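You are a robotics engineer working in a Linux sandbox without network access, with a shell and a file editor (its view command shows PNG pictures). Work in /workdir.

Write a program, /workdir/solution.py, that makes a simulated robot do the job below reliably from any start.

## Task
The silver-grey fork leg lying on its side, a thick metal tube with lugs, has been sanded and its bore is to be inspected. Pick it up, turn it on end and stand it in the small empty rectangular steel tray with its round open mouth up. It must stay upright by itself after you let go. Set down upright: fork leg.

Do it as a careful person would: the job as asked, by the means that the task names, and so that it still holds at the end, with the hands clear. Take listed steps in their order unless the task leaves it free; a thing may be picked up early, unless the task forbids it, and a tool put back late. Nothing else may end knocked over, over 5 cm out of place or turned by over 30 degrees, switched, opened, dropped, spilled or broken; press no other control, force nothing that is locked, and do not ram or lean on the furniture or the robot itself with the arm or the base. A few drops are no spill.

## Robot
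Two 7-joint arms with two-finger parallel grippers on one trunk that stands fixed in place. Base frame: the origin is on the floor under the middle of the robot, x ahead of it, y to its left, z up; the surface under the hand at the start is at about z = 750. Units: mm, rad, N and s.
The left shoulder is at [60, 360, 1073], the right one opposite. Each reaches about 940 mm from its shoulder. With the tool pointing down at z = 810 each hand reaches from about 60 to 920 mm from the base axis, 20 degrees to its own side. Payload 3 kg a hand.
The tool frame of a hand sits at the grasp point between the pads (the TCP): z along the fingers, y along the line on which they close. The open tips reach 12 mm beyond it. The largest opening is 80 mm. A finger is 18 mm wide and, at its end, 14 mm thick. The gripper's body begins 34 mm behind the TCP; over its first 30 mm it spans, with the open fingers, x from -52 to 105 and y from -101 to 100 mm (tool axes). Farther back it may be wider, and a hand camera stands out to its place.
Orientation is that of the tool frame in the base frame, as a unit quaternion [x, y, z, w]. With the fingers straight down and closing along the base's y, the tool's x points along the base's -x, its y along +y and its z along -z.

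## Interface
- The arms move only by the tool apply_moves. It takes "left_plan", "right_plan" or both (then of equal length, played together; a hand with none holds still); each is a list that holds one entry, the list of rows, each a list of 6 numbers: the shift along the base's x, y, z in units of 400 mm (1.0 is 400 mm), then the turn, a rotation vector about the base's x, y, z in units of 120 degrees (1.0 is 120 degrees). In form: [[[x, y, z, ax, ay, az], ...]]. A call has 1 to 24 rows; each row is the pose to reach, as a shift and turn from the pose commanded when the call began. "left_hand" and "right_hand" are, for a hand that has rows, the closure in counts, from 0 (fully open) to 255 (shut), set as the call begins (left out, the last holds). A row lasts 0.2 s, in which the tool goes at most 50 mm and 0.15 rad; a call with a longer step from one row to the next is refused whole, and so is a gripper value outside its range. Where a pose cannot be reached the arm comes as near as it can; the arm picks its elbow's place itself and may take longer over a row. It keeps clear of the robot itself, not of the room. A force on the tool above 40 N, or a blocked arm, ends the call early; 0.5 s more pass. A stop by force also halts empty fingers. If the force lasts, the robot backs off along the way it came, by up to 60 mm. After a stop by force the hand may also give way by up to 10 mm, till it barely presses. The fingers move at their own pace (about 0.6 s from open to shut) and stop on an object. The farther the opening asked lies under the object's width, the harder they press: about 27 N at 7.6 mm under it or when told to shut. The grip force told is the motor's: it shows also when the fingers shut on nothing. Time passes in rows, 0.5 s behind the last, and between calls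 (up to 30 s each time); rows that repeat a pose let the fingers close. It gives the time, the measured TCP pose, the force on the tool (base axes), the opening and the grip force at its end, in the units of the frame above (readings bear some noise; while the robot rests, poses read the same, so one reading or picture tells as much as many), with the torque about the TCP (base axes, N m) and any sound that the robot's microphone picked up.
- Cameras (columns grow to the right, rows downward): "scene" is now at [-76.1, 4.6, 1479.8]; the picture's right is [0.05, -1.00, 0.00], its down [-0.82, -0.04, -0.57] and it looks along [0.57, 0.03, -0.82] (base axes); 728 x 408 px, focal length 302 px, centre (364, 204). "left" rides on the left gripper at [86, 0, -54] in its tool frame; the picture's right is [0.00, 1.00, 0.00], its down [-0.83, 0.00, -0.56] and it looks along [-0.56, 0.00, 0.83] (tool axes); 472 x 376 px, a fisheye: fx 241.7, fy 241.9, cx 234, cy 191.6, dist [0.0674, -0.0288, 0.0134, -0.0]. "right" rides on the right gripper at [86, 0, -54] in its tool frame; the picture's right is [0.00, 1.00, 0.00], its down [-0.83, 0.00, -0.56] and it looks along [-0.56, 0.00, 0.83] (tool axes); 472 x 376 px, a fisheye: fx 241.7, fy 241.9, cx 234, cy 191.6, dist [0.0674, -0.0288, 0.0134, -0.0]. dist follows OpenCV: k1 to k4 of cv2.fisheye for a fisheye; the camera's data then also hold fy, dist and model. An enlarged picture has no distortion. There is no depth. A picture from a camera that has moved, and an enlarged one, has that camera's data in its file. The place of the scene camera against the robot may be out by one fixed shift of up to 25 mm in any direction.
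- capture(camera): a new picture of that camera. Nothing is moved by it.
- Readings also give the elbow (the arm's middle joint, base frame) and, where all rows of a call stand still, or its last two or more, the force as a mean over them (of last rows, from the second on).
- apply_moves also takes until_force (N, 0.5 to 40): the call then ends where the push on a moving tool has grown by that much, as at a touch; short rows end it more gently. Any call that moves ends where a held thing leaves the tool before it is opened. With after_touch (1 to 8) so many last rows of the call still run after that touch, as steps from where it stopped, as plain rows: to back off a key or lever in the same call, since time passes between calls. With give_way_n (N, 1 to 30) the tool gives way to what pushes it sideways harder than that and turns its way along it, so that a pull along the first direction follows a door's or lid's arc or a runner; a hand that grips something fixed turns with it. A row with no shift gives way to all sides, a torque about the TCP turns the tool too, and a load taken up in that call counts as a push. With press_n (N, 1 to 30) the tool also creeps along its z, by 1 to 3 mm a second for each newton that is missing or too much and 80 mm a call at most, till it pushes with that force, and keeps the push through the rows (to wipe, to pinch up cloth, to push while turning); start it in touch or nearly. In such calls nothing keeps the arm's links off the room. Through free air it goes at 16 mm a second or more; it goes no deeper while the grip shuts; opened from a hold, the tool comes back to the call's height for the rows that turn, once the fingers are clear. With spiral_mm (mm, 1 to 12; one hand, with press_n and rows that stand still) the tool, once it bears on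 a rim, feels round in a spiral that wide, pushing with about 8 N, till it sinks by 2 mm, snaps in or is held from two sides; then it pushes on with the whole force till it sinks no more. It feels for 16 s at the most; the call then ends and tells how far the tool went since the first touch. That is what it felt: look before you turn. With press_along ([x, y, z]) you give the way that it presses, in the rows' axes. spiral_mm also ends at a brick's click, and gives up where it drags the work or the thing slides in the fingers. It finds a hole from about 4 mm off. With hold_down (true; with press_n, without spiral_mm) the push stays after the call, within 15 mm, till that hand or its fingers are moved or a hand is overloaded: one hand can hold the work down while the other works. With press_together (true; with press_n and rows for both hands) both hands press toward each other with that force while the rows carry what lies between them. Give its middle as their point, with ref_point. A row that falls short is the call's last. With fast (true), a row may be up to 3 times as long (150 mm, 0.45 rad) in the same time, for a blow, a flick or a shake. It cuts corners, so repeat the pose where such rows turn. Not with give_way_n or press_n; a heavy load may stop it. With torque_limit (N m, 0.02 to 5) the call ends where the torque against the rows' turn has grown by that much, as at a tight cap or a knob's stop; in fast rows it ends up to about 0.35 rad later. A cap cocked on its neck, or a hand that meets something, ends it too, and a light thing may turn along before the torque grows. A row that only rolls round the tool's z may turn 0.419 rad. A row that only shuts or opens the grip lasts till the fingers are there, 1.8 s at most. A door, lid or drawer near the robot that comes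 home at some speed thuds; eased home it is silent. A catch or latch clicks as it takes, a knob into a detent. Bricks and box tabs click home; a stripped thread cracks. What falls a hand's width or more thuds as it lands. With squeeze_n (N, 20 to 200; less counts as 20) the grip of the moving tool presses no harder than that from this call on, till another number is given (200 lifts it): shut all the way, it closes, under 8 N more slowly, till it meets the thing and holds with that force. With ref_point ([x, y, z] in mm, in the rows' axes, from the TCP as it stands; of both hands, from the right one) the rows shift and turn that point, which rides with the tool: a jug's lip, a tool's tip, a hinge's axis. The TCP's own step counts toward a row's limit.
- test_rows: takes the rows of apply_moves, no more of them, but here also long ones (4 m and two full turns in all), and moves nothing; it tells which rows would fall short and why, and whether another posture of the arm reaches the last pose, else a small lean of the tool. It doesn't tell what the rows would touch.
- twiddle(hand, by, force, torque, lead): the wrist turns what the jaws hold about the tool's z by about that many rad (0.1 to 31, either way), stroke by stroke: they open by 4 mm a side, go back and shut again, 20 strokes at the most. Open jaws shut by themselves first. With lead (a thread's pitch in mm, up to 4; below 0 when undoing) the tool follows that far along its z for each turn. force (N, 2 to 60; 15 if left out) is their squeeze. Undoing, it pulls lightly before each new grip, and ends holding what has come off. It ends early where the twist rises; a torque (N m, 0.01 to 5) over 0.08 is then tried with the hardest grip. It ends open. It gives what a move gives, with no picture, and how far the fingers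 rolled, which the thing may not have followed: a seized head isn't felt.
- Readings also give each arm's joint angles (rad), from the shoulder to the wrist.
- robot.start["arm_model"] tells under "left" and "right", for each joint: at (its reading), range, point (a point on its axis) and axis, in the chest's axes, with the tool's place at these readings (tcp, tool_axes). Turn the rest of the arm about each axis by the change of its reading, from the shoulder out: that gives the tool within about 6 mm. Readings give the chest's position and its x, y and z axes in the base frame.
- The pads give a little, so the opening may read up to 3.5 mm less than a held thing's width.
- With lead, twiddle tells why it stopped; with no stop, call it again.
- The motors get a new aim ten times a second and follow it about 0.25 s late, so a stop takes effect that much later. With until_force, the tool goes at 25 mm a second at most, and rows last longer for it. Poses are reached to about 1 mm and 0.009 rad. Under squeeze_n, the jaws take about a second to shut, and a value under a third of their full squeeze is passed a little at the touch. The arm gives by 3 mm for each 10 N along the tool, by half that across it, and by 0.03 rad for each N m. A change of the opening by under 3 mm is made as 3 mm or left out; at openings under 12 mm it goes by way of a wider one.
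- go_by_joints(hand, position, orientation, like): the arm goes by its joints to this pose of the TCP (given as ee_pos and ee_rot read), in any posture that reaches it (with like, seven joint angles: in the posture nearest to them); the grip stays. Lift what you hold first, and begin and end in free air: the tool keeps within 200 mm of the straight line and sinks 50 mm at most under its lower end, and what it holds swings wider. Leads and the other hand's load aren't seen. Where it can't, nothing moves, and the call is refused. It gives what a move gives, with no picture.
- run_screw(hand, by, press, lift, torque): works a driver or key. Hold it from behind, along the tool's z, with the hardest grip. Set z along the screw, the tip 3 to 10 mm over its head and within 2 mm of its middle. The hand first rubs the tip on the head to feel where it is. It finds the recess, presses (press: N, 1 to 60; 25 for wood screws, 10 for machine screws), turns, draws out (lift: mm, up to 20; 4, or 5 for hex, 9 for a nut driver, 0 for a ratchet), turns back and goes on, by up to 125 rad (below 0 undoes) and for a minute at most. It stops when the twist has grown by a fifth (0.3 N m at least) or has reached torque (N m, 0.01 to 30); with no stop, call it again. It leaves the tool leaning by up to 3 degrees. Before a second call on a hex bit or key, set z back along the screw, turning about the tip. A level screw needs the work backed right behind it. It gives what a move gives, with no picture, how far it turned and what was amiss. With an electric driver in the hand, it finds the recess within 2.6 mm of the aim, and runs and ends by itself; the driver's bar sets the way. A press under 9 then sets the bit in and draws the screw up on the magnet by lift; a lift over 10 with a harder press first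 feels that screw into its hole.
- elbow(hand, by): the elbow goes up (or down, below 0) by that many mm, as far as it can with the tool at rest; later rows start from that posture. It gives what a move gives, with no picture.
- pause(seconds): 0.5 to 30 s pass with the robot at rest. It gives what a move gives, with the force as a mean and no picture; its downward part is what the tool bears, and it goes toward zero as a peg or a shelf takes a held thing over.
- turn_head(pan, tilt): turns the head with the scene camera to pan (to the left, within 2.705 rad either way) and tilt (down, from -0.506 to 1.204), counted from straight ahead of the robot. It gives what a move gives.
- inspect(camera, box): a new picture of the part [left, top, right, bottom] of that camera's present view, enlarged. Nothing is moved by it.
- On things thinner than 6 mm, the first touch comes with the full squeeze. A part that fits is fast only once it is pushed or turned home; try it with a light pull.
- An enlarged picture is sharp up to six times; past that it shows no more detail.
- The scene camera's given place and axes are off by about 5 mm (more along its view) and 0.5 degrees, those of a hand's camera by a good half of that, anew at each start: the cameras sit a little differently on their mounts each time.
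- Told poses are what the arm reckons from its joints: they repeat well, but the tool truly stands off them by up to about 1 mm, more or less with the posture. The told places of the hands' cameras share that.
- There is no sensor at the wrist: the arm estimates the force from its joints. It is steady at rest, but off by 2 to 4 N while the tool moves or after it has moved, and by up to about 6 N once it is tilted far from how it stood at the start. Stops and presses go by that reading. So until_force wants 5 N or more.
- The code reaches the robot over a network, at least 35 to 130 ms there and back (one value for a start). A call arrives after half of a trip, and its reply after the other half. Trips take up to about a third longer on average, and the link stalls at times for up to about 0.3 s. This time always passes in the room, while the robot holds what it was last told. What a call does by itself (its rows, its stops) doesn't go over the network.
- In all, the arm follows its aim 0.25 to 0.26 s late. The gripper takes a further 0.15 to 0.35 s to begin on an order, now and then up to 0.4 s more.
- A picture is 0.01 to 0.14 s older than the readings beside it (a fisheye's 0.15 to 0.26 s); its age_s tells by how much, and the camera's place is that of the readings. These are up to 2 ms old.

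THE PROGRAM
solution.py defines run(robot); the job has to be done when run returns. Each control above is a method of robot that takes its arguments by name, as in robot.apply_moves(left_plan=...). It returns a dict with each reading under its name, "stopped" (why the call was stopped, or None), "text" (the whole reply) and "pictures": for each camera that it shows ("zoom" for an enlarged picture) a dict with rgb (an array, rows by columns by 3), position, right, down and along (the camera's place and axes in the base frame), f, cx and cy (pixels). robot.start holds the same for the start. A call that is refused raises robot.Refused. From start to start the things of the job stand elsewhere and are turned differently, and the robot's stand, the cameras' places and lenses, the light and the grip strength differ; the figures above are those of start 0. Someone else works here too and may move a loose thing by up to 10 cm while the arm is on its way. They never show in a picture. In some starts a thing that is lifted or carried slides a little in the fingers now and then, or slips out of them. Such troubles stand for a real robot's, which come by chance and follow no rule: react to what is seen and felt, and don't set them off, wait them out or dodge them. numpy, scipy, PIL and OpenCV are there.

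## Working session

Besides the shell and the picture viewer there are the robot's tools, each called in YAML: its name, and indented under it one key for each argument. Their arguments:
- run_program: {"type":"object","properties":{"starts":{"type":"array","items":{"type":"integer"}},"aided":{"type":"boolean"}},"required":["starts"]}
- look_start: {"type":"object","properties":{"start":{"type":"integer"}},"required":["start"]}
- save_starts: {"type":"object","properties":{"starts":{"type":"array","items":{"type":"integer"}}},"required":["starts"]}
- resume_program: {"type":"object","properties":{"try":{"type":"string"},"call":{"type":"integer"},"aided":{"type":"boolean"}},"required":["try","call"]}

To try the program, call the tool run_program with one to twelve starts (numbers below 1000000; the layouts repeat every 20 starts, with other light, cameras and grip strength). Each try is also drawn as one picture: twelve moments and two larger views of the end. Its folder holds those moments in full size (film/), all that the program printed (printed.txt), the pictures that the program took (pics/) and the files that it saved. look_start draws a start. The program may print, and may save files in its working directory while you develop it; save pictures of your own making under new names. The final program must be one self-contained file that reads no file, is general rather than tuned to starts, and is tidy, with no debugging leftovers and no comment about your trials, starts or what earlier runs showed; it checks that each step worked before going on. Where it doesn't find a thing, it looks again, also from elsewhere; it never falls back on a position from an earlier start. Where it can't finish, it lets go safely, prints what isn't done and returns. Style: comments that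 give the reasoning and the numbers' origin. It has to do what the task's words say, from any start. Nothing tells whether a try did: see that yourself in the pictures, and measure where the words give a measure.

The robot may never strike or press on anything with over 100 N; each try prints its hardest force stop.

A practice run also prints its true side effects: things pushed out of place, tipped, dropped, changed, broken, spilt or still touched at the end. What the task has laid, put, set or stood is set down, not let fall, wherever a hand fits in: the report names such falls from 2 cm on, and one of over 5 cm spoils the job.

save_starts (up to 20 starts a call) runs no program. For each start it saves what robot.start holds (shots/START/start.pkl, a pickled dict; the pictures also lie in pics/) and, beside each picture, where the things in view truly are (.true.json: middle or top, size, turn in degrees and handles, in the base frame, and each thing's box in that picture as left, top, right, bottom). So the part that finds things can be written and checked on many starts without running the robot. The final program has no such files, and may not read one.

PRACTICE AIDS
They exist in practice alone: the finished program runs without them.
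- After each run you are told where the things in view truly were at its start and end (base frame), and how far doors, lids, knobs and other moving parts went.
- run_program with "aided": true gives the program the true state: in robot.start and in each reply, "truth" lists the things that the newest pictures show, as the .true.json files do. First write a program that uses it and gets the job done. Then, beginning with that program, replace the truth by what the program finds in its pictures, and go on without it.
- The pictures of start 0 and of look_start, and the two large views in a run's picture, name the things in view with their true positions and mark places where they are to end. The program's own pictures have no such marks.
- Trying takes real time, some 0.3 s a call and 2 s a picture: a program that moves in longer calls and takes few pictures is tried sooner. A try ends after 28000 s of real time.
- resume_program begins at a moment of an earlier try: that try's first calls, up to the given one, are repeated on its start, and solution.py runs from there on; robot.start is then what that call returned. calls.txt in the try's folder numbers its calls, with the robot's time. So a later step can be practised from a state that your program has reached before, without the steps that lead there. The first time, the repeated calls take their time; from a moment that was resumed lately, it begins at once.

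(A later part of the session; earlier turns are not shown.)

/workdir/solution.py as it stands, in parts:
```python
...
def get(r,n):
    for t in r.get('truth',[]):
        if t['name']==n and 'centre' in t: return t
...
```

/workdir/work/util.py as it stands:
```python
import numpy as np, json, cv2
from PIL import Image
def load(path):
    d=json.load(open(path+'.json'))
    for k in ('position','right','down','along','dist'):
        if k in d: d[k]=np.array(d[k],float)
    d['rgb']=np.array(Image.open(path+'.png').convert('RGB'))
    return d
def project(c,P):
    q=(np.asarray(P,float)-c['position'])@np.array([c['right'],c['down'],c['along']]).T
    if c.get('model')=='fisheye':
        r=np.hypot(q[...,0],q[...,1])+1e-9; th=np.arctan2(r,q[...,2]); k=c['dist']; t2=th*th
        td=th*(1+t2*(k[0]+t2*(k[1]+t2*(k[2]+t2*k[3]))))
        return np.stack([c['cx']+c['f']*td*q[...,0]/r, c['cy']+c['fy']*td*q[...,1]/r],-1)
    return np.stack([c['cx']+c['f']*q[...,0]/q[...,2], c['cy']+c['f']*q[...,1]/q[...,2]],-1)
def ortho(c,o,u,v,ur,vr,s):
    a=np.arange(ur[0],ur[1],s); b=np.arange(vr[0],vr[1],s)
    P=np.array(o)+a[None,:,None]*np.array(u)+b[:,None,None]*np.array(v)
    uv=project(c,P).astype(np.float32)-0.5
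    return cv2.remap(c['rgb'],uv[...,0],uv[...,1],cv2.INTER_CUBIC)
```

View /workdir/work/a.png

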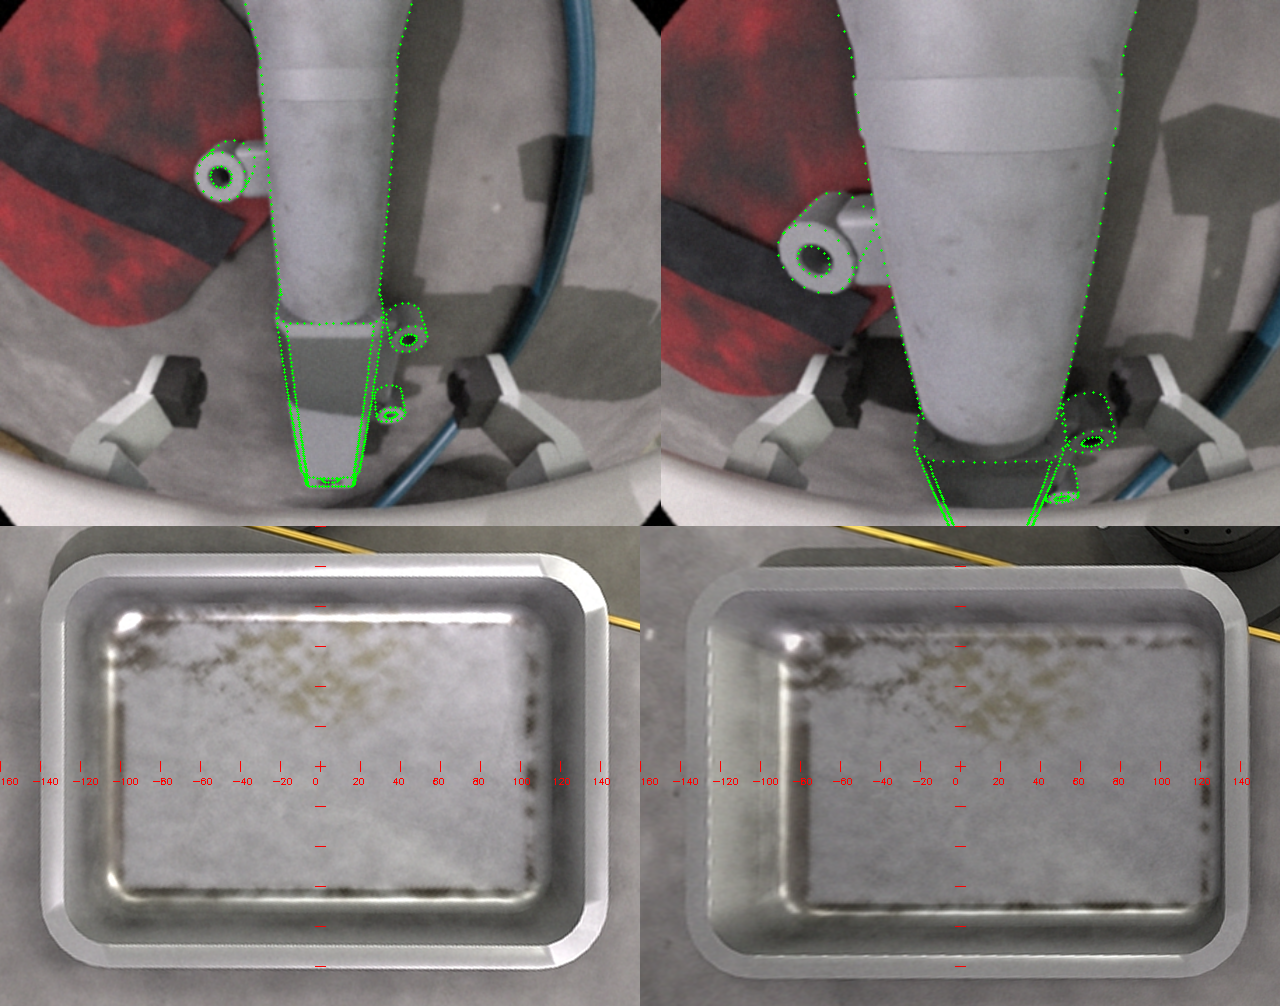

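```bash
cd /workdir; cat > work/p1_vision.py <<'EOF'
"""Stand the fork leg upright, open mouth up, in the small empty steel tray.

The leg and the tray are grey on a grey bench, so both are found by their outlines:
the edges of a small 3-D model are matched to the edges in the pictures.  One hand
takes the leg from above, turns it on end and carries it over the tray.  The leg may
swing or slide between the pads, and it stands only within about 5 degrees of plumb
(half its 28 mm foot over the 150 mm height of its balance point), so its lean is
measured and taken out before the fingers open.

Units are mm, N and degrees.  Poses are 4 x 4 matrices in the base frame.
"""
import itertools

import cv2
import numpy as np
from scipy import fft
from scipy.spatial import ConvexHull
from scipy.spatial.transform import Rotation

X, Y, Z = np.eye(3)
BENCH = 750.0            # height of the work surface, as given with the job
SIDE = {"left": 1, "right": -1}


class Setback(Exception):
    """A step did not work; the message says what was seen or felt."""


# ---------------------------------------------------------------- geometry

def shift(vector):
    pose = np.eye(4)
    pose[:3, 3] = vector
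    return pose


def turn(axis, degrees=1.0):
    pose = np.eye(4)
    pose[:3, :3] = Rotation.from_rotvec(np.multiply(axis, degrees), degrees=True).as_matrix()
    return pose


def placed(pose, point):
    """The same orientation at another point."""
    return shift(point - pose[:3, 3]) @ pose


def carry_points(pose, points):
    return np.asarray(points, float) @ pose[:3, :3].T + pose[:3, 3]


def unit(vector):
    return vector / np.linalg.norm(vector, axis=-1, keepdims=True)


def heading(vector):
    return np.degrees(np.arctan2(vector[1], vector[0]))


def wrap(degrees):
    return (degrees + 180) % 360 - 180


def angle_between(a, b):
    return np.degrees(np.arccos(np.clip(unit(a) @ unit(b), -1, 1)))


def rotation_to(start, goal):
    """Rotation vector (base axes, degrees) from one pose's orientation to another's."""
    return Rotation.from_matrix(goal[:3, :3] @ start[:3, :3].T).as_rotvec(degrees=True)


def distance(a, b):
    return np.linalg.norm(a[:3, 3] - b[:3, 3])


# ---------------------------------------------------------------- the two things

class Shape:
    """A union of convex parts, each given by its corners, with points along its edges."""

    def __init__(self, parts, spacing):
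        self.corners = np.vstack(parts)
        self.radius = np.linalg.norm(self.corners, axis=1).max()
        self.faces, samples = [], []
        for corners in parts:
            hull = ConvexHull(corners)
            self.faces.append(np.unique(hull.equations.round(5), axis=0))
            for i, k in itertools.product(range(len(hull.simplices)), range(3)):
                j = hull.neighbors[i, k]
                normals = hull.equations[[i, j], :3]
                if j < i or normals[0] @ normals[1] > 0.9999:
                    continue
                a, b = corners[np.delete(hull.simplices[i], k)]
                length = np.linalg.norm(b - a)
                count = max(1, round(length / spacing))
                samples += [[*(a + (b - a) * (n + 0.5) / count), *(b - a) / count, *normals.ravel()]
                            for n in range(count)]
        self.points, self.spans, self.normal_a, self.normal_b = np.hsplit(np.array(samples), 4)
        self.sharp = (self.normal_a * self.normal_b).sum(1) < 0.8    # a fold of over 37 degrees

    def edges(self, pose, eye):
        """Points and spans (base frame) of the outline and sharp folds seen from `eye`."""
        eye = carry_points(np.linalg.inv(pose), eye)
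        front_a = ((eye - self.points) * self.normal_a).sum(1) > 0
        front_b = ((eye - self.points) * self.normal_b).sum(1) > 0
        index = np.flatnonzero((front_a ^ front_b) | (front_a & front_b & self.sharp))
        for faces in self.faces:
            # A point is hidden where its line of sight has a stretch inside a part.
            points = self.points[index] + 0.05 * (self.normal_a[index] + self.normal_b[index])
            rate = (eye - points) @ faces[:, :3].T + 1e-9
            crossing = -(points @ faces[:, :3].T + faces[:, 3]) / rate
            enters = np.where(rate < 0, crossing, 0).max(1)
            leaves = np.where(rate > 0, crossing, 1).min(1)
            index = index[enters >= leaves]
        return carry_points(pose, self.points[index]), self.spans[index] @ pose[:3, :3].T


# The fingers (18 mm wide) take the leg this far from its foot: 8 mm clear of the lug that
# ends at 161 mm, and above the balance point, so that the leg hangs once it is on end.
GRIP_AT = 178.0
LEG_LENGTH = 323.0
LEG_WIDTH = 39.0
FOOT = np.array([-GRIP_AT, 0, 0])
REST_PITCH = 1.06        # lying down, the wide mouth props its end up by this angle
REST_HEIGHT = 22.4       # and the axis at the grip is this far above the bench


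def leg_shape():
    """The leg as triangulated from close-ups: x runs from foot to mouth, the origin at the grip."""
    def bar(x0, x1, half_y, half_z, bevel):
        return [(x, sy * y, sz * z) for x in (x0, x1) for sy in (-1, 1) for sz in (-1, 1)
                for y, z in ((half_y, half_z - bevel), (half_y - bevel, half_z))]

    def tube(*rings):
        return [(x, r * np.cos(a), r * np.sin(a)) for x, r in rings for a in np.arange(32) * np.pi / 16]

    def boss(x, y, r, z0, z1):
        return [(x + r * np.cos(a), y + r * np.sin(a), z) for z in (z0, z1) for a in np.arange(14) * np.pi / 7]

    parts = [bar(0, 34, 18.1, 14.2, 1),                                # axle block, the foot
             bar(33, 180.5, 19.5, 19.5, 4),                            # square shank
             tube((179, 19.3), (268, 19.3)),                           # round tube
             tube((261.5, 18.6), (287.4, 24.4), (LEG_LENGTH, 24.4)),   # flared mouth
             tube((318, 16.5), (LEG_LENGTH + 0.2, 16.5)),              # rim of the bore
             boss(15.3, 0, 6, -14.4, 14.4)]                            # rims of the axle hole
    for x, y in ((87.6, -35.2), (152.6, -35.2), (227.8, 35.3)):        # lugs and their holes
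        parts += [boss(x, y, 8.5, -13.7, 1.8), boss(x, y, 3.7, -13.9, 2.0)]
    return Shape([np.array(part) + FOOT for part in parts], spacing=3.0)


TRAY_FLOOR = BENCH + 4.0
TRAY_FLAT = np.array([100.0, 62.0])     # half length and half width of its flat floor


def tray_shape():
    """The outer and inner edge of the tray's rim, 32 mm above the origin on the bench."""
    def plate(half_x, half_y, r, z):
        angles = np.radians([quarter + step for quarter in (0, 90, 180, 270) for step in (0.1, 22, 45, 68, 89.9)])
        return np.array([(np.sign(c) * (half_x - r) + r * c, np.sign(s) * (half_y - r) + r * s, height)
                         for c, s in zip(np.cos(angles), np.sin(angles)) for height in (z - 0.3, z)])

    return Shape([plate(141, 103, 32, 32.0), plate(129.5, 91.5, 20, 32.2)], spacing=5.0)


LEG = leg_shape()
TRAY = tray_shape()


def lying_leg(point, yaw, roll=0):
    return shift([point[0], point[1], BENCH + REST_HEIGHT]) @ turn(Z, yaw) @ turn(Y, -REST_PITCH) @ turn(X, roll)


def lean_of(leg):
    return angle_between(leg[:3, 0], Z)


# ---------------------------------------------------------------- pictures

def edge_field(image):
    """Edge direction as a complex number of doubled angle; its size is 0 in grain, 1 on a clear edge.

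    Doubling makes light-to-dark and dark-to-light alike, and clutter averages out to 0.
    Also returns the structure tensor (xx, yy, xy) in units of the picture's own grain.
    """
    gx, gy = cv2.Sobel(image, -1, 1, 0), cv2.Sobel(image, -1, 0, 1)
    xx, yy, xy = (gx * gx).sum(2), (gy * gy).sum(2), (gx * gy).sum(2)
    power = xx + yy
    grain = 6 * np.median(power[power > 0]) + 100 if power.any() else 1.0
    return (xx - yy + 2j * xy) / (power + grain), np.dstack([xx, yy, xy]) / grain


def sample(image, pixels):
    pixels = pixels.astype(np.float32)
    return cv2.remap(image, pixels[..., 0], pixels[..., 1], cv2.INTER_LINEAR, borderMode=cv2.BORDER_REPLICATE)


class View:
    """One picture, with the rods (end, end, radius) of the robot that may stand in it."""

    def __init__(self, camera, picture, rods, error):
        self.camera, self.picture, self.rods, self.error = camera, picture, rods, error
        self.eye = np.array(picture["position"], float)
        self.axes = np.array([picture["right"], picture["down"], picture["along"]], float)
        self.rgb = np.asarray(picture["rgb"], np.float32)
        self.tensor = edge_field(cv2.GaussianBlur(self.rgb, (0, 0), 1.0))[1].astype(np.float32)

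    def true_eye(self, error):
        # A hand camera's offset turns with it; most of the head camera's is fixed in the room.
        return self.eye + (error[:3] if self.camera == "scene" else error[:3] @ self.axes)

    def project(self, points, error):
        """Pixels of points for a camera that is out by `error` (shift, rotation vector)."""
        q = (points - self.true_eye(error)) @ (turn(error[3:])[:3, :3] @ self.axes).T
        off_axis = np.hypot(q[..., 0], q[..., 1]) + 1e-9
        angle = np.arctan2(off_axis, q[..., 2])
        picture = self.picture
        if picture.get("model") == "fisheye":
            angle = np.minimum(angle, 1.5)
            radius = angle * (1 + sum(k * angle ** (2 * n + 2) for n, k in enumerate(picture["dist"])))
        else:
            radius = np.tan(np.minimum(angle, 1.5))
        focal = np.array([picture["f"], picture.get("fy", picture["f"])])
        return q[..., :2] * (radius / off_axis)[..., None] * focal + [picture["cx"] - 0.5, picture["cy"] - 0.5]

    def scale(self, points):
        """Pixels per millimetre at these points."""
        return self.picture["f"] / np.linalg.norm(points - self.eye, axis=-1)

    def shows(self, points, error):
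        """Which points are inside the picture and not behind a part of the robot."""
        pixels = self.project(points, error)
        size = np.array(self.rgb.shape[1::-1])
        seen = ((pixels > 3) & (pixels < size - 4)).all(-1)
        if self.picture.get("model") == "fisheye":      # the lens leaves the corners black
            seen &= np.linalg.norm(pixels - size / 2, axis=-1) < 0.55 * size[0]
        eye = self.true_eye(error)
        rays = points - eye
        for a, b, radius in self.rods:
            for share in np.linspace(0, 1, 2 + int(1.5 * np.linalg.norm(b - a) / radius)):
                ball = a + share * (b - a) - eye
                nearest = np.clip(rays @ ball / (rays * rays).sum(-1), 0, 1)
                seen &= np.linalg.norm(rays * nearest[..., None] - ball, axis=-1) > radius
        return seen

    def outline(self, shape, pose, error):
        """The model's edges in view: points, pixels, normals in the picture, seen lengths (mm)."""
        points, spans = shape.edges(pose, self.true_eye(error))
        seen = self.shows(points, error)
        points, spans = points[seen], spans[seen]
        pixels = self.project(points, error)
        along = self.project(points + spans, error) - pixels + 1e-9
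        lengths = np.linalg.norm(along, axis=1) / self.scale(points)
        return points, pixels, unit(along) @ [[0, 1], [-1, 0]], lengths

    def profiles(self, pixels, normals, offsets):
        """Edge power across and along the model's edges, at offsets (pixels) along their normals."""
        xx, yy, xy = np.moveaxis(sample(self.tensor, pixels[:, None] + offsets[..., None] * normals[:, None]), 2, 0)
        nx, ny = normals[:, :1], normals[:, 1:]
        across = xx * nx * nx + yy * ny * ny + 2 * xy * nx * ny
        return across, xx + yy - across

    def score(self, shape, pose, error):
        """How much of the model's edges the picture bears out: about 0 by chance, 1 at best."""
        points, pixels, normals, lengths = self.outline(shape, pose, error)
        if lengths.sum() < 100:
            return 0.0
        play = np.maximum(0.7, 0.4 * self.scale(points))        # the models are good to 0.4 mm
        across, along = self.profiles(pixels, normals, play[:, None] * [-1, 0, 1])
        return np.average(((across - along) / (across + along + 1)).max(1), weights=lengths)


def sweep(view, shape, poses, plane, half):
    """Slide each pose over the xy plane of `plane`, up to `half` mm; yield the best matches first.

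    The picture is rectified onto the plane, where sliding is a correlation.
    """
    cell = 3.0
    n = fft.next_fast_len(int(2 * (half + shape.radius + 20) / cell))
    steps = (np.arange(2 * n) - n - 0.5) * cell / 2
    grid = carry_points(plane, np.dstack([*np.meshgrid(steps, steps), np.zeros((2 * n, 2 * n))]))
    smooth = cv2.GaussianBlur(view.rgb, (0, 0), max(0.7, 0.4 * cell * view.scale(plane[:3, 3])))
    field = edge_field(sample(smooth, view.project(grid, view.error)))[0]
    field = cv2.GaussianBlur(np.dstack([field.real, field.imag]), (0, 0), 1.3)[1::2, 1::2] @ [1, 1j]
    spectrum = fft.fft2((field * view.shows(grid[1::2, 1::2], view.error)).astype(np.complex64))

    eye = view.true_eye(view.error)
    to_plane = np.linalg.inv(plane)
    local_eye = carry_points(to_plane, eye)

    def cast(points):
        rays = carry_points(to_plane, points) - local_eye
        return (local_eye[:2] - rays[:, :2] * local_eye[2] / rays[:, 2:]) @ [1, 1j]

    best, which = np.full((n, n), -1.0), np.zeros((n, n), int)
    for k, pose in enumerate(poses):
        points, spans = shape.edges(pose, eye)
        spots = cast(points)
        along = cast(points + spans) - spots + 1e-9
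        template = np.zeros((n, n), np.complex64)
        np.add.at(template, (np.round(spots.imag / cell).astype(int) % n, np.round(spots.real / cell).astype(int) % n),
                  -along ** 2 / abs(along))
        match = fft.ifft2(spectrum * fft.fft2(template).conj()).real / abs(along).sum()
        which[match > best] = k
        best = np.maximum(best, match)

    u, v = np.meshgrid(steps[1::2], steps[1::2])
    best[np.maximum(abs(u), abs(v)) > half] = -1
    while best.max() > 0:
        peak = np.unravel_index(best.argmax(), best.shape)
        yield best[peak], shift(plane[:3, :2] @ [u[peak], v[peak]]) @ poses[which[peak]]
        best[np.hypot(u - u[peak], v - v[peak]) < 20] = -1


class Match:
    """A pose fitted to the edges in some views, together with the errors of their cameras.

    `slack` tells how far the pose may plausibly go from `guess`, along and about its own axes;
    `doubt` tells the same of each camera's error.  `first` is a step to begin the search from.
    """

    def __init__(self, shape, guess, slack, views, doubt, first=(0, 0, 0, 0, 0, 0)):
        self.guess = guess
        errors = {view.camera: view.error for view in views}
        self.cameras = list(errors)
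        prior = np.concatenate([np.zeros(6), *errors.values()])
        spread = np.concatenate([slack, *(doubt[camera] for camera in errors)])
        state = np.concatenate([first, prior[6:]])
        for reach in (4.0, 3.0, 2.0, 1.5, 1.0, 0.7, 0.5):       # mm within which edges attract
            normal, right = np.diag(spread ** -2.0), (prior - state) * spread ** -2.0
            for view in views:
                rows, gaps = self.pulls(shape, view, state, reach)
                normal += rows.T @ rows
                right += rows.T @ gaps
            state += np.linalg.solve(normal, right)
        self.pose, self.errors = self.unpack(state)
        self.scores = [view.score(shape, self.pose, self.errors[view.camera]) for view in views]
        self.score = np.mean(self.scores)

    def unpack(self, state):
        errors = dict(zip(self.cameras, state[6:].reshape(-1, 6)))
        return self.guess @ shift(state[:3]) @ turn(state[3:6]), errors

    def pulls(self, shape, view, state, reach):
        """Weighted linear equations that draw the model's edges onto the picture's nearest ones."""
        pose, errors = self.unpack(state)
        points, pixels, normals, lengths = view.outline(shape, pose, errors[view.camera])
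        if not len(points):
            return np.zeros((0, len(state))), np.zeros(0)
        width = np.maximum(1.2, reach * view.scale(points))
        ladder = np.linspace(-2.5, 2.5, 41)
        across, along = view.profiles(pixels, normals, width[:, None] * ladder)
        crest = (across > np.roll(across, 1, 1)) & (across >= np.roll(across, -1, 1)) & (abs(ladder) < 2.5)
        appeal = crest * np.maximum(across - along, 0) / (across + along + 1) * np.exp(-ladder ** 2 / 2)
        gaps = width * ladder[appeal.argmax(1)]
        # Errors along one edge go together, so only every 25 mm of it counts as a new measurement.
        weights = np.sqrt(appeal.max(1) * lengths / 25) / (0.5 * width)

        own_points = carry_points(np.linalg.inv(pose), points)
        rows = np.zeros((len(points), len(state)))
        first = 6 + 6 * self.cameras.index(view.camera)
        for k in (*range(6), *range(first, first + 6)):
            pose, errors = self.unpack(state + 0.01 * np.eye(len(state))[k])
            moved = view.project(carry_points(pose, own_points), errors[view.camera])
            rows[:, k] = ((moved - pixels) * normals).sum(1) / 0.01
        return rows * weights[:, None], gaps * weights


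def best_of(matches):
    return max(matches, key=lambda match: match.score, default=None)
EOF
cat > work/dbg.py <<'EOF'
import cv2, numpy as np
from PIL import Image
def overlay(view,shape,pose,error=None,col=(0,255,0),im=None):
    im=view.rgb.astype(np.uint8).copy() if im is None else im
    for p in view.outline(shape,pose,view.error if error is None else error)[1]:
        x,y=np.round(p).astype(int); im[y,x]=col
    return im
def mont(ims,cols,out):
    w=max(i.shape[1] for i in ims); h=max(i.shape[0] for i in ims)
    im=Image.new('RGB',(w*cols,h*((len(ims)+cols-1)//cols)))
    for k,i in enumerate(ims): im.paste(Image.fromarray(i),((k%cols)*w,(k//cols)*h))
    im.save(out)
EOF
cat > work/t3.py <<'EOF'
import sys,time,json; sys.path.insert(0,'work')
from p1_vision import *
from util import load
import dbg
doubt={k:np.array([1e-3]*6) for k in ('scene','left','right')}
LY=np.array([20,20,1.5,1.5,.5,10.])
def test(f,cam,shape,c,half):
    v=View(cam,load(f),[],np.zeros(6)); t=time.time()
    if shape is LEG: poses=[lying_leg(c,y) for y in range(0,360,3)]; z=772
    else: poses=[shift([*c,750])@turn(Z,y) for y in range(0,180,3)]; z=782
    pk=list(itertools.islice(sweep(v,shape,poses,shift([*c,z]),half),4)); t1=time.time()
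    ms=[Match(shape,p,LY if shape is LEG else np.array([20,20,8 if cam=='scene' else 2,.3,.3,10]),[v],doubt) for s,p in pk]
    print(f[-22:],[f'{s:.2f}>{m.score:.2f} {m.pose[:3,3].round(0)} {heading(m.pose[:3,0]):.0f}' for (s,p),m in zip(pk,ms)][:3],f'{t1-t:.1f} {time.time()-t1:.1f}')
test('runs/002_start0/pics/001_zoom','scene',LEG,(750,100),150)
test('runs/002_start0/pics/003_left','left',LEG,(750,100),150)
test('runs/005_start0/pics/005_left','left',LEG,(750,100),150)
test('runs/004_start0/pics/050_zoom','scene',TRAY,(450,-200),150)
for s in range(0,20,3):
    test(f'shots/{s}/pics/000_left','left',LEG,(750,100),200)
    T=[t for t in json.load(open(f'shots/{s}/pics/000_scene.true.json'))['things'] if t['name']=='small steel tray'][0]; print(T['top'],T['yaw'])
    test(f'shots/{s}/pics/000_scene','scene',TRAY,(500,-200),300)
EOF
python3 work/t3.py
```

```text
2_start0/pics/001_zoom ['0.57>0.84 [763. 118. 767.] -103', '0.28>0.34 [678. 156. 773.] 86', '0.28>0.35 [762. 155. 774.] 81'] 0.5 0.2
2_start0/pics/003_left ['0.57>0.73 [770. 128. 772.] -103', '0.38>0.48 [766. 111. 772.] -103', '0.36>0.42 [761.  86. 772.] -103'] 0.5 0.2
5_start0/pics/005_left ['0.55>0.74 [770. 127. 772.] -103', '0.44>0.50 [779. 167. 772.] 78', '0.43>0.40 [786. 196. 773.] 78'] 0.5 0.2
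4_start0/pics/050_zoom ['0.88>0.92 [ 491. -229.  741.] 75', '0.62>0.62 [ 482. -247.  745.] 75', '0.60>0.60 [ 494. -209.  743.] 75'] 0.1 0.1
shots/0/pics/000_left ['0.57>0.73 [769. 129. 771.] -103', '0.37>0.48 [764. 112. 772.] -103', '0.34>0.47 [772. 146. 772.] -103'] 0.6 0.2
[490.0, -219.0, 754.0] -15.0
shots/0/pics/000_scene ['0.81>0.95 [ 489. -228.  745.] 75', '0.53>0.75 [ 490. -207.  749.] 75', '0.53>0.80 [ 478. -242.  753.] 75'] 0.2 0.1
shots/3/pics/000_left ['0.53>0.75 [770. 131. 769.] -102', '0.33>0.49 [742. 152. 774.] 79', '0.31>0.51 [763. 115. 772.] -102'] 0.6 0.2
[532.0, -312.0, 754.0] -10.0
shots/3/pics/000_scene ['0.73>0.92 [ 538. -320.  736.] 80', '0.53>0.72 [ 478. -298.  756.] 79', '0.51>0.66 [ 537. -296.  742.] 80'] 0.2 0.1
shots/6/pics/000_left ['0.45>0.72 [723.  79. 770.] -103', '0.33>0.24 [932.  36. 772.] 132', '0.32>0.24 [926.  42. 772.] 132'] 0.6 0.2
[451.0, -53.0, 754.0] 28.0
shots/6/pics/000_scene ['0.70>0.91 [447. -51. 737.] 117', '0.52>0.67 [430. -26. 743.] 117', '0.47>0.61 [453. -70. 741.] 117'] 0.3 0.1
shots/9/pics/000_left ['0.53>0.79 [723. 129. 773.] -103', '0.34>0.55 [719. 112. 773.] -103', '0.32>0.22 [724. -89. 772.] 169'] 0.6 0.2
[534.0, -186.0, 754.0] -89.0
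shots/9/pics/000_scene ['0.83>0.93 [ 522. -189.  754.] 1', '0.57>0.83 [ 520. -174.  757.] 0', '0.49>0.81 [ 538. -202.  749.] 1'] 0.3 0.1
shots/12/pics/000_left ['0.54>0.70 [771.  82. 773.] -103', '0.44>0.42 [608. -78. 772.] -8', '0.43>0.44 [579. -73. 773.] -7'] 0.5 0.2
[517.0, -190.0, 754.0] 83.0
hots/12/pics/000_scene ['0.77>0.93 [ 518. -192.  739.] 173', '0.55>0.82 [ 499. -189.  744.] 173', '0.51>0.67 [ 515. -170.  746.] 172'] 0.3 0.1
shots/15/pics/000_left ['0.53>0.68 [826. 129. 773.] -102', '0.36>0.47 [823. 112. 772.] -102', '0.33>0.46 [829. 146. 772.] -102'] 0.6 0.2
[556.0, -67.0, 754.0] 132.0
hots/15/pics/000_scene ['0.75>0.92 [554. -66. 737.] 42', '0.60>0.72 [525. -76. 755.] 42', '0.52>0.66 [564. -47. 748.] 42'] 0.2 0.1
shots/18/pics/000_left ['0.61>0.77 [774. 127. 772.] -103', '0.39>0.54 [770. 110. 772.] -103', '0.37>0.50 [780. 151. 772.] -103'] 0.6 0.2
[533.0, -217.0, 754.0] -166.0
hots/18/pics/000_scene ['0.83>0.95 [ 532. -218.  756.] 104', '0.55>0.73 [ 501. -227.  754.] 103', '0.54>0.76 [ 520. -192.  763.] 104'] 0.2 0.1
```

```bash
cd /workdir; python3 - <<'EOF'
s=open('work/p1_vision.py').read()
s=s.replace('''    `slack` tells how far the pose may plausibly go from `guess`, along and about its own axes;
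    `doubt` tells the same of each camera's error.  `first` is a step to begin the search from.
    """

    def __init__(self, shape, guess, slack, views, doubt, first=(0, 0, 0, 0, 0, 0)):
        self.guess = guess
''','''    `slack` tells how far the pose may plausibly go from `guess`, along and about the axes of
    `frame` (its own if not given); `doubt` tells the same of each camera's error.
    """

    def __init__(self, shape, guess, slack, views, doubt, frame=None):
        self.frame = guess if frame is None else frame
        self.in_frame = np.linalg.inv(self.frame) @ guess
''').replace("state = np.concatenate([first, prior[6:]])","state = prior.copy()").replace("return self.guess @ shift(state[:3]) @ turn(state[3:6]), errors","return self.frame @ shift(state[:3]) @ turn(state[3:6]) @ self.in_frame, errors")
open('work/p1_vision.py','w').write(s)
EOF
cat > work/p2_body.py <<'EOF'


# ---------------------------------------------------------------- the robot

DOWN = np.diag([-1.0, 1.0, -1.0, 1.0])      # fingers down, hand camera on the robot's side
FREE, LADEN, GENTLE = (45, 7.0), (25, 4.5), (10, 2.0)       # mm and degrees a row
FEELING = (2.5, 0.5)

# How far a camera may be out (shift, rotation), from the figures given with the robot.
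HAND_CAMERA_DOUBT = np.array([2.0, 2.0, 2.5, 0.25, 0.25, 0.25])
HEAD_CAMERA_DOUBT = np.array([15.0, 15.0, 15.0, 0.3, 0.3, 0.3])
TRUSTED = dict.fromkeys(("scene", "left", "right"), np.full(6, 1e-3))


class Body:
    """Moves the arms and takes pictures; keeps the latest readings."""

    def __init__(self, robot):
        self.robot = robot
        self.reading = robot.start
        self.commanded = {hand: self.tool(hand) for hand in SIDE}
        chest = np.array(robot.start["chest position"])
        self.shoulder = {hand: chest + robot.start["arm_model"][hand]["point"][0] for hand in SIDE}
        self.head = robot.start["pictures"]["scene"]
        self.error = {camera: np.zeros(6) for camera in TRUSTED}
        self.doubt = {"scene": HEAD_CAMERA_DOUBT, "left": HAND_CAMERA_DOUBT, "right": HAND_CAMERA_DOUBT}

    def tool(self, hand):
        rotation = Rotation.from_quat(self.reading[hand + "_ee_rot"])
        return shift(self.reading[hand + "_ee_pos"]) @ turn(rotation.as_rotvec(degrees=True))

    def gap(self, hand):
        return self.reading[hand + "_finger_gap"]

    def plan(self, hand, poses):
        start = self.commanded[hand]
        rows = [[*(pose[:3, 3] - start[:3, 3]) / 400, *rotation_to(start, pose) / 120] for pose in poses]
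        return {hand + "_plan": [np.round(rows, 6).tolist()]}

    def reaches(self, hand, poses):
        reply = self.robot.test_rows(**self.plan(hand, poses))
        return "would fall short" not in reply["text"]

    def play(self, hand, poses, **options):
        """One call of the arm; returns why it ended early or short, or None."""
        self.reading = self.robot.apply_moves(**self.plan(hand, poses), **options)
        tool, trouble = self.tool(hand), self.reading["stopped"]
        if not trouble and (distance(tool, poses[-1]) > 8 or np.linalg.norm(rotation_to(tool, poses[-1])) > 3):
            trouble = "the arm fell short of its aim"
        self.commanded[hand] = tool if trouble else poses[-1]
        return trouble

    def move(self, hand, waypoints, pace, **options):
        """Straight lines through the waypoints; returns why that ended early, or None."""
        poses, start = [], self.commanded[hand]
        for goal in waypoints:
            way, rotation = goal[:3, 3] - start[:3, 3], rotation_to(start, goal)
            count = int(max(np.linalg.norm(way) / pace[0], np.linalg.norm(rotation) / pace[1])) + 1
            poses += [placed(turn(rotation, share) @ start, start[:3, 3] + share * way)
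                      for share in np.arange(1, count + 1) / count]
            start = goal
        for part in np.array_split(np.array(poses), (len(poses) + 23) // 24):
            trouble = self.play(hand, part, **options)
            if trouble:
                return trouble
        return None

    def go(self, hand, waypoints, pace, **options):
        trouble = self.move(hand, waypoints, pace, **options)
        if trouble:
            raise Setback(f"the {hand} hand did not get there: {trouble}")

    def open_to(self, hand, gap):
        """Five still rows (1 s) cover the fingers' delay and their way."""
        self.play(hand, [self.commanded[hand]] * 5, **{hand + "_hand": round(255 * (1 - gap / 80))})

    def wait(self, seconds):
        self.reading = self.robot.pause(seconds=seconds)

    def rods(self, camera):
        """Both arms as thick lines, to tell what they hide from a camera."""
        rods = []
        for hand in SIDE:
            tool, finger = self.tool(hand), self.gap(hand) / 2 + 9
            elbow, wrist = np.array(self.reading[hand + "_elbow"]), carry_points(tool, -207 * Z)
            own = [((0, 0, -240), (0, 0, -120), 52), ((0, -72, -62), (0, 72, -62), 30),
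                   ((0, finger, -30), (0, finger, 3), 11), ((0, -finger, -30), (0, -finger, 3), 11)]
            if camera != hand:
                own.append(((86, 0, -56), (40, 0, -110), 20))
                rods += [(self.shoulder[hand], elbow, 85), (elbow, wrist, 75)]
            rods += [(carry_points(tool, a), carry_points(tool, b), radius) for a, b, radius in own]
        return rods

    def hand_view(self, hand):
        picture = self.robot.capture(camera=hand)["pictures"][hand]
        return View(hand, picture, self.rods(hand), self.error[hand])

    def head_view(self, point, radius):
        """Aim the head at a point and enlarge the picture to `radius` mm above and below it."""
        sight = point - self.head["position"]
        tilt = np.arctan2(-sight[2], np.hypot(sight[0], sight[1]))
        self.reading = self.robot.turn_head(pan=float(np.radians(heading(sight))), tilt=float(min(tilt, 1.2)))
        height, width = self.head["rgb"].shape[:2]
        share = min(1.0, self.head["f"] * radius / np.linalg.norm(sight) / (height / 2))
        box = [round(size / 2 * (1 + side * share)) for side in (-1, 1) for size in (width, height)]
        picture = self.robot.inspect(camera="scene", box=box)["pictures"]["zoom"]
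        return View("scene", picture, self.rods("scene"), self.error["scene"])
EOF
cat > work/p3_job.py <<'EOF'


# ---------------------------------------------------------------- finding things

LEG_SEEN, TRAY_SEEN = 0.58, 0.7     # true matches score 0.65 to 0.95, other things up to 0.5
ON_BENCH = np.array([20, 20, 1.5, 1.5, 0.5, 10])        # slack of a leg that lies flat
IN_FINGERS = np.array([15, 0.7, 3, 3, 8, 0.5])          # it slides along and swings about the pads
TRAY_SLACK = np.array([20, 20, 1, 0.3, 0.3, 10])
SURVEY = [(x, y) for x in (700, 400) for y in (0, -300, 300)]


def lying_candidates(view, point, half, count):
    poses = [lying_leg(point, yaw) for yaw in range(0, 360, 3)]
    plane = shift([point[0], point[1], BENCH + REST_HEIGHT])
    return list(itertools.islice(sweep(view, LEG, poses, plane, half), count))


def fit_lying(view, candidates, doubt):
    """The best fit, trying each candidate also end for end and on its other face."""
    matches = []
    for _, pose in candidates:
        for swap, roll in itertools.product((0, 180), (0, 180)):
            point = carry_points(pose, (LEG_LENGTH - 2 * GRIP_AT) * X) if swap else pose[:3, 3]
            guess = lying_leg(point, heading(pose[:3, 0]) + swap, roll)
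            matches.append(Match(LEG, guess, ON_BENCH, [view], doubt))
    return best_of(matches)


def tray_candidates(view, point, half, count):
    poses = [shift([point[0], point[1], BENCH]) @ turn(Z, yaw) for yaw in range(0, 180, 3)]
    return list(itertools.islice(sweep(view, TRAY, poses, shift([point[0], point[1], BENCH + 32]), half), count))


def strongest(candidates, count):
    return sorted(candidates, key=lambda candidate: -candidate[0])[:count]


# ---------------------------------------------------------------- the job

CLEARANCE = 70.0         # of the carried leg over the bench; the tray's rim is 33 mm high
DROOP = 11.0             # the leg can swing this far in the fingers, foot down
PLUMB = 1.2              # lean at which the fingers may open, a quarter of the tipping angle


def park_pose(hand):
    """Out to the side and high: clear of the head camera's view and of the other arm."""
    return placed(DOWN, np.array([330.0, 680.0 * SIDE[hand], 1230.0]))


def overlook_pose(point):
    """The hand camera looks at the point from 300 mm, with 10 cm to spare on all sides."""
    return placed(DOWN, point + [-85, 0, 195])


def grasp_pose(leg):
    """Fingers across the leg, the hand camera toward the mouth, so that it ends up on top."""
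    along = leg[:3, 0]
    across = unit(np.cross(along, Z))
    pose = shift(leg[:3, 3])
    pose[:3, :3] = np.column_stack([along, across, np.cross(along, across)])
    return pose


def upright_pose(held, foot, azimuth):
    """The tool's pose, pointing along `azimuth`, that holds the leg plumb with its foot at a point."""
    tool = turn(Z, azimuth) @ turn(Y, -90) @ turn(X, 180)
    axis = (tool @ held)[:3, 0]
    tool = turn(unit(np.cross(axis, Z) + 1e-12), angle_between(axis, Z)) @ tool
    return shift(foot - carry_points(tool @ held, FOOT)) @ tool


def carry_path(start, goal, held, swing):
    """From the lifted leg to the upright one, turning by `swing` about the vertical on the way.

    A long swing is mostly made first, while the last wrist joint alone can make it.
    """
    tipping = rotation_to(start, turn(Z, -swing) @ goal)
    delay = max(0.0, 1 - 70 / max(abs(swing), 1))
    path = []
    for share in np.linspace(0, 1, 9):
        tipped = np.clip((share - delay) / (1 - delay), 0, 1)
        pose = turn(Z, swing * share) @ turn(tipping, tipped) @ start
        pose = placed(pose, start[:3, 3] + share * (goal[:3, 3] - start[:3, 3]))
        lowest = min(carry_points(pose @ turn(Y, droop) @ held, LEG.corners)[:, 2].min() for droop in (0, DROOP))
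        path.append(shift((BENCH + CLEARANCE - lowest) * Z) @ pose)
    return path


def backed_off(tool, way):
    return tool @ shift(-way * Z)


class Job:
    def __init__(self, robot):
        self.body = Body(robot)
        self.hand = "left"      # the hand at work
        self.held = None        # the leg's pose in the tool's frame while it is held
        self.azimuth = 0.0      # the way the fingers point when the leg is upright

    # -- looking

    def park(self):
        for hand in (self.hand, *(other for other in SIDE if other != self.hand)):
            tool, park = self.body.commanded[hand], park_pose(hand)
            if distance(tool, park) > 5:
                raised = shift(max(0, BENCH + 280 - tool[2, 3]) * Z) @ tool
                self.body.go(hand, [raised, park], FREE)

    def survey(self):
        """The poses of leg and tray by the head camera, which may be out by some 30 mm."""
        body = self.body
        wide = body.head_view(np.array([650.0, 0.0, BENCH]), 400)
        legs = strongest([c for point in SURVEY for c in lying_candidates(wide, point, 170, 2)], 3)
        trays = strongest([c for point in SURVEY for c in tray_candidates(wide, point, 170, 1)], 3)
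        leg = tray = None
        for _, pose in trays:
            tray = self.tray_in(body.head_view(pose[:3, 3], 220), pose[:3, 3], body.doubt)
            if tray is not None:
                break
        for _, pose in legs:
            view = body.head_view(pose[:3, 3], 200)
            match = fit_lying(view, lying_candidates(view, pose[:3, 3], 120, 2), body.doubt)
            if match and match.score > LEG_SEEN:
                leg = match.pose
                break
        if leg is None or tray is None:
            raise Setback(f"the {'fork leg' if leg is None else 'tray'} was not found")
        return leg, tray

    def tray_in(self, view, point, doubt):
        match = best_of(Match(TRAY, pose, TRAY_SLACK, [view], doubt) for _, pose in tray_candidates(view, point, 160, 2))
        return match.pose if match and match.score > TRAY_SEEN else None

    # -- picking up

    def choose(self, leg, tray):
        """Pick the hand and the way it is to point at the tray, such that all poses are in reach."""
        body, grasp = self.body, grasp_pose(leg)
        held, floor = np.linalg.inv(grasp) @ leg, np.array([*tray[:2, 3], TRAY_FLOOR])
        sight = heading(floor - body.head["position"])
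        for hand in sorted(SIDE, key=lambda hand: np.linalg.norm(leg[:3, 3] - body.shoulder[hand])):
            approach = [overlook_pose(leg[:3, 3]), backed_off(grasp, 130), grasp]
            if not body.reaches(hand, approach):
                continue
            # Fingers that point across the line of sight show the leg's swing best.
            for angle, long_way in itertools.product((80, 65, 50, 35), (False, True)):
                azimuth = sight - SIDE[hand] * angle
                swing = wrap(azimuth - heading(leg[:3, 0]))
                swing -= 360 * np.sign(swing) * long_way
                goal = upright_pose(held, floor, azimuth)
                if body.reaches(hand, [*approach, *carry_path(grasp, goal, held, swing), goal, backed_off(goal, 120)]):
                    self.hand, self.azimuth = hand, azimuth
                    return swing
        raise Setback("no hand can bring the leg from there to the tray")

    def pick(self, leg):
        """Look from above and from close by, and shut the fingers on the leg; returns the tool's pose."""
        body, hand = self.body, self.hand
        body.go(hand, [overlook_pose(leg[:3, 3])], FREE, **{hand + "_hand": 45})
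        far = body.hand_view(hand)
        match = fit_lying(far, lying_candidates(far, leg[:3, 3], 170, 3), TRUSTED)
        if not match or match.score < LEG_SEEN:
            raise Setback("the hand camera does not show the leg")
        leg = match.pose

        body.go(hand, [backed_off(grasp_pose(leg), 130), backed_off(grasp_pose(leg), 60)], FREE)
        near = body.hand_view(hand)
        self.check_unmoved(leg, near)
        # Two views with the hand turned between them also tell how its camera is mounted.
        match = Match(LEG, leg, ON_BENCH, [far, near], body.doubt)
        leg, body.error[hand] = match.pose, match.errors[hand]

        grasp = grasp_pose(leg)
        body.go(hand, [backed_off(grasp, 40)], GENTLE)
        body.go(hand, [grasp], GENTLE, until_force=10)
        self.check_unmoved(leg, body.hand_view(hand))
        body.open_to(hand, 0)
        if abs(body.gap(hand) - LEG_WIDTH) > 3.5:
            raise Setback(f"the fingers stopped {body.gap(hand):.0f} mm apart, not on the leg's sides")
        self.held = np.linalg.inv(body.tool(hand)) @ leg
        self.held[1, 3] = 0     # the pads centre it
        return grasp

    def check_unmoved(self, leg, view):
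        match = Match(LEG, leg, ON_BENCH, [view], TRUSTED)
        if match.score < 0.5 or distance(match.pose, leg) > 10:
            raise Setback("the leg is no longer where it was seen")

    # -- setting down

    def measure_held(self):
        """See how the leg sits in the fingers; returns the head camera's view, corrected by it."""
        body, hand = self.body, self.hand
        tool, close = body.tool(hand), body.hand_view(hand)
        own = best_of(Match(LEG, tool @ shift(slide * X) @ turn(Y, swing) @ self.held, IN_FINGERS, [close], TRUSTED, tool)
                      for slide in (0, -10, -20, 10) for swing in (0, 5, 10, -5))
        views = [close] if own.score > 0.45 else []
        leg = own.pose if views else tool @ self.held

        side = body.head_view(carry_points(leg, -70 * X), 260)
        facing = shift(leg[:3, 3])
        facing[:3, :3] = side.axes.T
        poses = [tool @ turn(Y, swing) @ np.linalg.inv(tool) @ leg for swing in np.arange(-15, 16, 1.5)]
        _, seen = next(sweep(side, LEG, poses, facing, 50), (0, leg))
        side.error = side.error + [*(leg[:3, 3] - seen[:3, 3]), 0, 0, 0]
        match = Match(LEG, placed(seen, leg[:3, 3]), IN_FINGERS, [side, *views], body.doubt, tool)
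        if match.scores[0] < 0.5:
            raise Setback("the head camera does not show the leg in the hand")
        self.held = np.linalg.inv(tool) @ match.pose
        side.error = body.error["scene"] = match.errors["scene"]
        return side

    def stand(self, tray):
        """Bring the leg plumb over the tray's middle and lower it until the floor bears it."""
        body, hand = self.body, self.hand
        for _ in range(8):
            view = self.measure_held()
            tray = self.tray_in(view, tray[:3, 3], TRUSTED)
            if tray is None:
                raise Setback("the tray is no longer where it was seen")
            leg = body.tool(hand) @ self.held
            foot, floor = carry_points(leg, FOOT), np.array([*tray[:2, 3], TRAY_FLOOR])
            inside = (abs(carry_points(np.linalg.inv(tray), foot)[:2]) < TRAY_FLAT - 30).all()
            if not inside:
                height = CLEARANCE
            elif foot[2] > TRAY_FLOOR + 30 or lean_of(leg) > PLUMB:
                height = 15
            elif touched:
                return tray
            else:
                touched = self.touch_down(foot[2] - TRAY_FLOOR)
                continue
            touched = False
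            raised = shift(max(0, TRAY_FLOOR + height - foot[2]) * Z) @ body.commanded[hand]
            body.go(hand, [raised, upright_pose(self.held, floor + height * Z, self.azimuth)], GENTLE)
        raise Setback("the leg would not stay plumb over the tray")

    def touch_down(self, height):
        body, hand = self.body, self.hand
        start = body.commanded[hand]
        stop = body.move(hand, [shift(-(height + 12) * Z) @ start], FEELING, until_force=6)
        return bool(stop)

    def let_go(self):
        body, hand = self.body, self.hand
        body.open_to(hand, 80)
        leg, self.held = body.tool(hand) @ self.held, None
        body.go(hand, [backed_off(body.commanded[hand], 40)], GENTLE)
        body.go(hand, [backed_off(body.commanded[hand], 80)], LADEN)
        return leg

    def check_standing(self, leg):
        body = self.body
        body.wait(2)
        view = body.head_view(carry_points(leg, -70 * X), 260)
        match = Match(LEG, leg, np.array([1, 5, 5, 5, 2, 2]), [view], TRUSTED)
        if match.score < 0.5 or lean_of(match.pose) > 3:
            raise Setback("the leg does not stand by itself")

    def attempt(self):
        body = self.body
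        self.park()
        leg, tray = self.survey()
        swing = self.choose(leg, tray)
        grasp = self.pick(leg)
        goal = upright_pose(self.held, np.array([*tray[:2, 3], TRAY_FLOOR]), self.azimuth)
        swing += wrap(self.azimuth - heading(grasp[:3, 0]) - swing)
        path = carry_path(grasp, goal, self.held, swing)
        body.go(self.hand, path[:1], GENTLE)
        body.go(self.hand, path[1:], LADEN)
        self.stand(tray)
        self.check_standing(self.let_go())


def run(robot):
    job = Job(robot)
    for _ in range(3):
        try:
            job.attempt()
            print("The fork leg stands upright in the tray.")
            return
        except Setback as setback:
            print("Setback:", setback)
            job.body.wait(2)
            job.body.open_to(job.hand, 80)
    print("Not done")
EOF
cat > work/devtail.py <<'EOF'


# ======== development recorder
import pickle, time, traceback, builtins
_LOG=[]; _REC=[]; _run=run
def _log(*a): _LOG.append(' '.join(str(x) for x in a))
def print(*a): builtins.print(*a); _log('PRINT',*a)
class _Rec:
    def __init__(s,robot): s.r=robot; s.start=robot.start; _REC.append(('start',{},robot.start))
    def __getattr__(s,name):
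        if name=='Refused': return s.r.Refused
        def call(**kw):
            r=getattr(s.r,name)(**kw); _REC.append((name,kw,r))
            tr={t['name']:t for t in r.get('truth',[]) if 'centre' in t}
            l=tr.get('fork leg'); y=tr.get('small steel tray')
            T=(f"LEG {l['centre']} {l['yaw']} tilt {l['tilt']}" if l else '')+(f" TRAY {y['centre']}" if y else '')
            n=len(_REC)-1
            if name=='apply_moves':
                h='left' if 'left_plan' in kw else 'right'
                _log(n,h,len(kw[h+'_plan'][0]),{k:v for k,v in kw.items() if 'plan' not in k} or '','t',r['clock'],r[h+'_ee_pos'],'Fz',r[h+'_ft_force'][2],'gap',r[h+'_finger_gap'],r[h+'_grip_force'],'q',np.round(r[h+'_joint angles'],1).tolist(),'ez',r[h+'_elbow'][2],(r['stopped'] or '')[:75],T,*[x for x in r['text'].split('\n') if 'ound' in x or 'thud' in x])
            elif name=='test_rows': _log(n,name,r['text'][:150])
            elif name!='turn_head': _log(n,name,kw.get('camera',''),T)
            return r
        return call
_best=best_of
def best_of(ms):
    ms=list(ms); m=_best(ms)
    if m: _log('   best',np.round(m.scores,2),m.pose[:3,3].round(1),'hd %.1f lean %.1f'%(heading(m.pose[:3,0]),lean_of(m.pose)),'others',np.round(sorted([x.score for x in ms if distance(x.pose,m.pose)>4 or np.linalg.norm(rotation_to(x.pose,m.pose))>3])[::-1][:2],2))
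    return m
_M=Match.__init__
def _init(s,*a,**k):
    _M(s,*a,**k)
    import sys
    f=sys._getframe(1).f_code.co_name
    if f not in('<genexpr>','<listcomp>') and not f.startswith('fit_'): _log('   match',f,np.round(s.scores,2),s.pose[:3,3].round(1),'mid',carry_points(s.pose,[-16.5,0,0]).round(1),'hd %.1f lean %.1f'%(heading(s.pose[:3,0]),lean_of(s.pose)),{c:e.round(1).tolist() for c,e in s.errors.items() if abs(e).max()>.05})
Match.__init__=_init
def run(robot):
    t=time.process_time()
    try: _run(_Rec(robot))
    except Exception: _log(traceback.format_exc()); raise
    finally:
        _log('cpu',time.process_time()-t)
        open('log.txt','w').write('\n'.join(_LOG)+'\n'); pickle.dump(_REC,open('rec.pkl','wb'))
EOF
cat > work/build.sh <<'EOF'
cd /workdir; cat work/p1_vision.py work/p2_body.py work/p3_job.py > work/main.py
if [ "$1" = final ]; then cp work/main.py solution.py; else cat work/main.py work/devtail.py > solution.py; fi
python3 -c "import ast;ast.parse(open('solution.py').read())"
EOF
sed -i 's/^        for _ in range(8):$/        touched = False\n        for _ in range(8):/' work/p3_job.py; sh work/build.sh
```

```text
(no output)
```

run_program:
  starts: [0]
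  aided: true

```text
start 0: the program ran to its end; ended at 65 s after 37 calls; force stops 0; side effects: none; picture: runs/007_start0/film.png
truly, at the start (base frame, mm): fork leg middle [775.0, 146.0, 772.0], turned -103.0 degrees; small steel tray top [490.0, -219.0, 754.0], turned -15.0 degrees; small steel tray middle [490.0, -219.0, 766.0], turned -15.0 degrees; 14 mm socket middle [723.0, 418.0, 769.0], turned -90.0 degrees; red screwdriver middle [677.0, 480.0, 770.0], turned -32.0 degrees; blue pliers middle [773.0, 492.0, 764.0], turned 16.0 degrees; club hammer middle [812.0, 557.0, 789.0], turned -163.0 degrees; blue pliers handle middle [750.0, 507.0, 763.0], turned to 0.0 degrees (shut 0.0, open 30.0); T-handle socket wrench middle [788.0, 477.0, 765.0], turned -149.0 degrees; wrench battery middle [742.0, -410.0, 784.0], turned -133.0 degrees; ratchet handle middle [729.0, 572.0, 804.0], turned -165.0 degrees; tool tray middle [794.0, 523.0, 775.0], turned -143.0 degrees; emery cloth strip middle [864.0, 55.0, 757.0], its own corners [[798.0, 98.0, 757.0], [906.0, -9.0, 756.0], [927.0, 9.0, 757.0], [819.0, 116.0, 757.0]], 100% lying open; 10 mm spanner middle [837.0, 493.0, 756.0], turned -143.0 degrees; round red rag middle [871.0, 44.0, 753.0], its own corners [[777.0, 88.0, 753.0], [829.0, -47.0, 753.0], [961.0, 2.0, 753.0], [915.0, 137.0, 753.0]], 100% lying open; 12 mm spanner middle [819.0, 519.0, 756.0], turned -142.0 degrees
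truly, at the end (base frame, mm): fork leg middle [491.0, -219.0, 916.0], turned -103.0 degrees; small steel tray top [490.0, -219.0, 754.0], turned -15.0 degrees; small steel tray middle [490.0, -219.0, 766.0], turned -15.0 degrees; wrench battery middle [742.0, -410.0, 784.0], turned -133.0 degrees; emery cloth strip middle [864.0, 55.0, 757.0], its own corners [[798.0, 98.0, 757.0], [906.0, -9.0, 756.0], [927.0, 9.0, 757.0], [819.0, 116.0, 757.0]], 100% lying open; round red rag middle [871.0, 44.0, 753.0], its own corners [[777.0, 88.0, 753.0], [829.0, -47.0, 753.0], [961.0, 2.0, 753.0], [915.0, 137.0, 753.0]], 100% lying open; wrench battery release key middle [713.0, -456.0, 783.0], turned to -0.0 degrees (shut 0.0, open 12.0)
truly, parts that move: blue pliers handle turns from 0 (shut) to 30 (open) degrees: 0 at the start, 0 to 0 on the way, 0 at the end; wrench battery release key turns from 0 (shut) to 12 (open) degrees: -0 at the start, -0 to -0 on the way, -0 at the end; wrench trigger slides from 0 (shut) to 7 (open) mm: -0 at the start, -0 to -0 on the way, -0 at the end
The fork leg stands upright in the tray.
```

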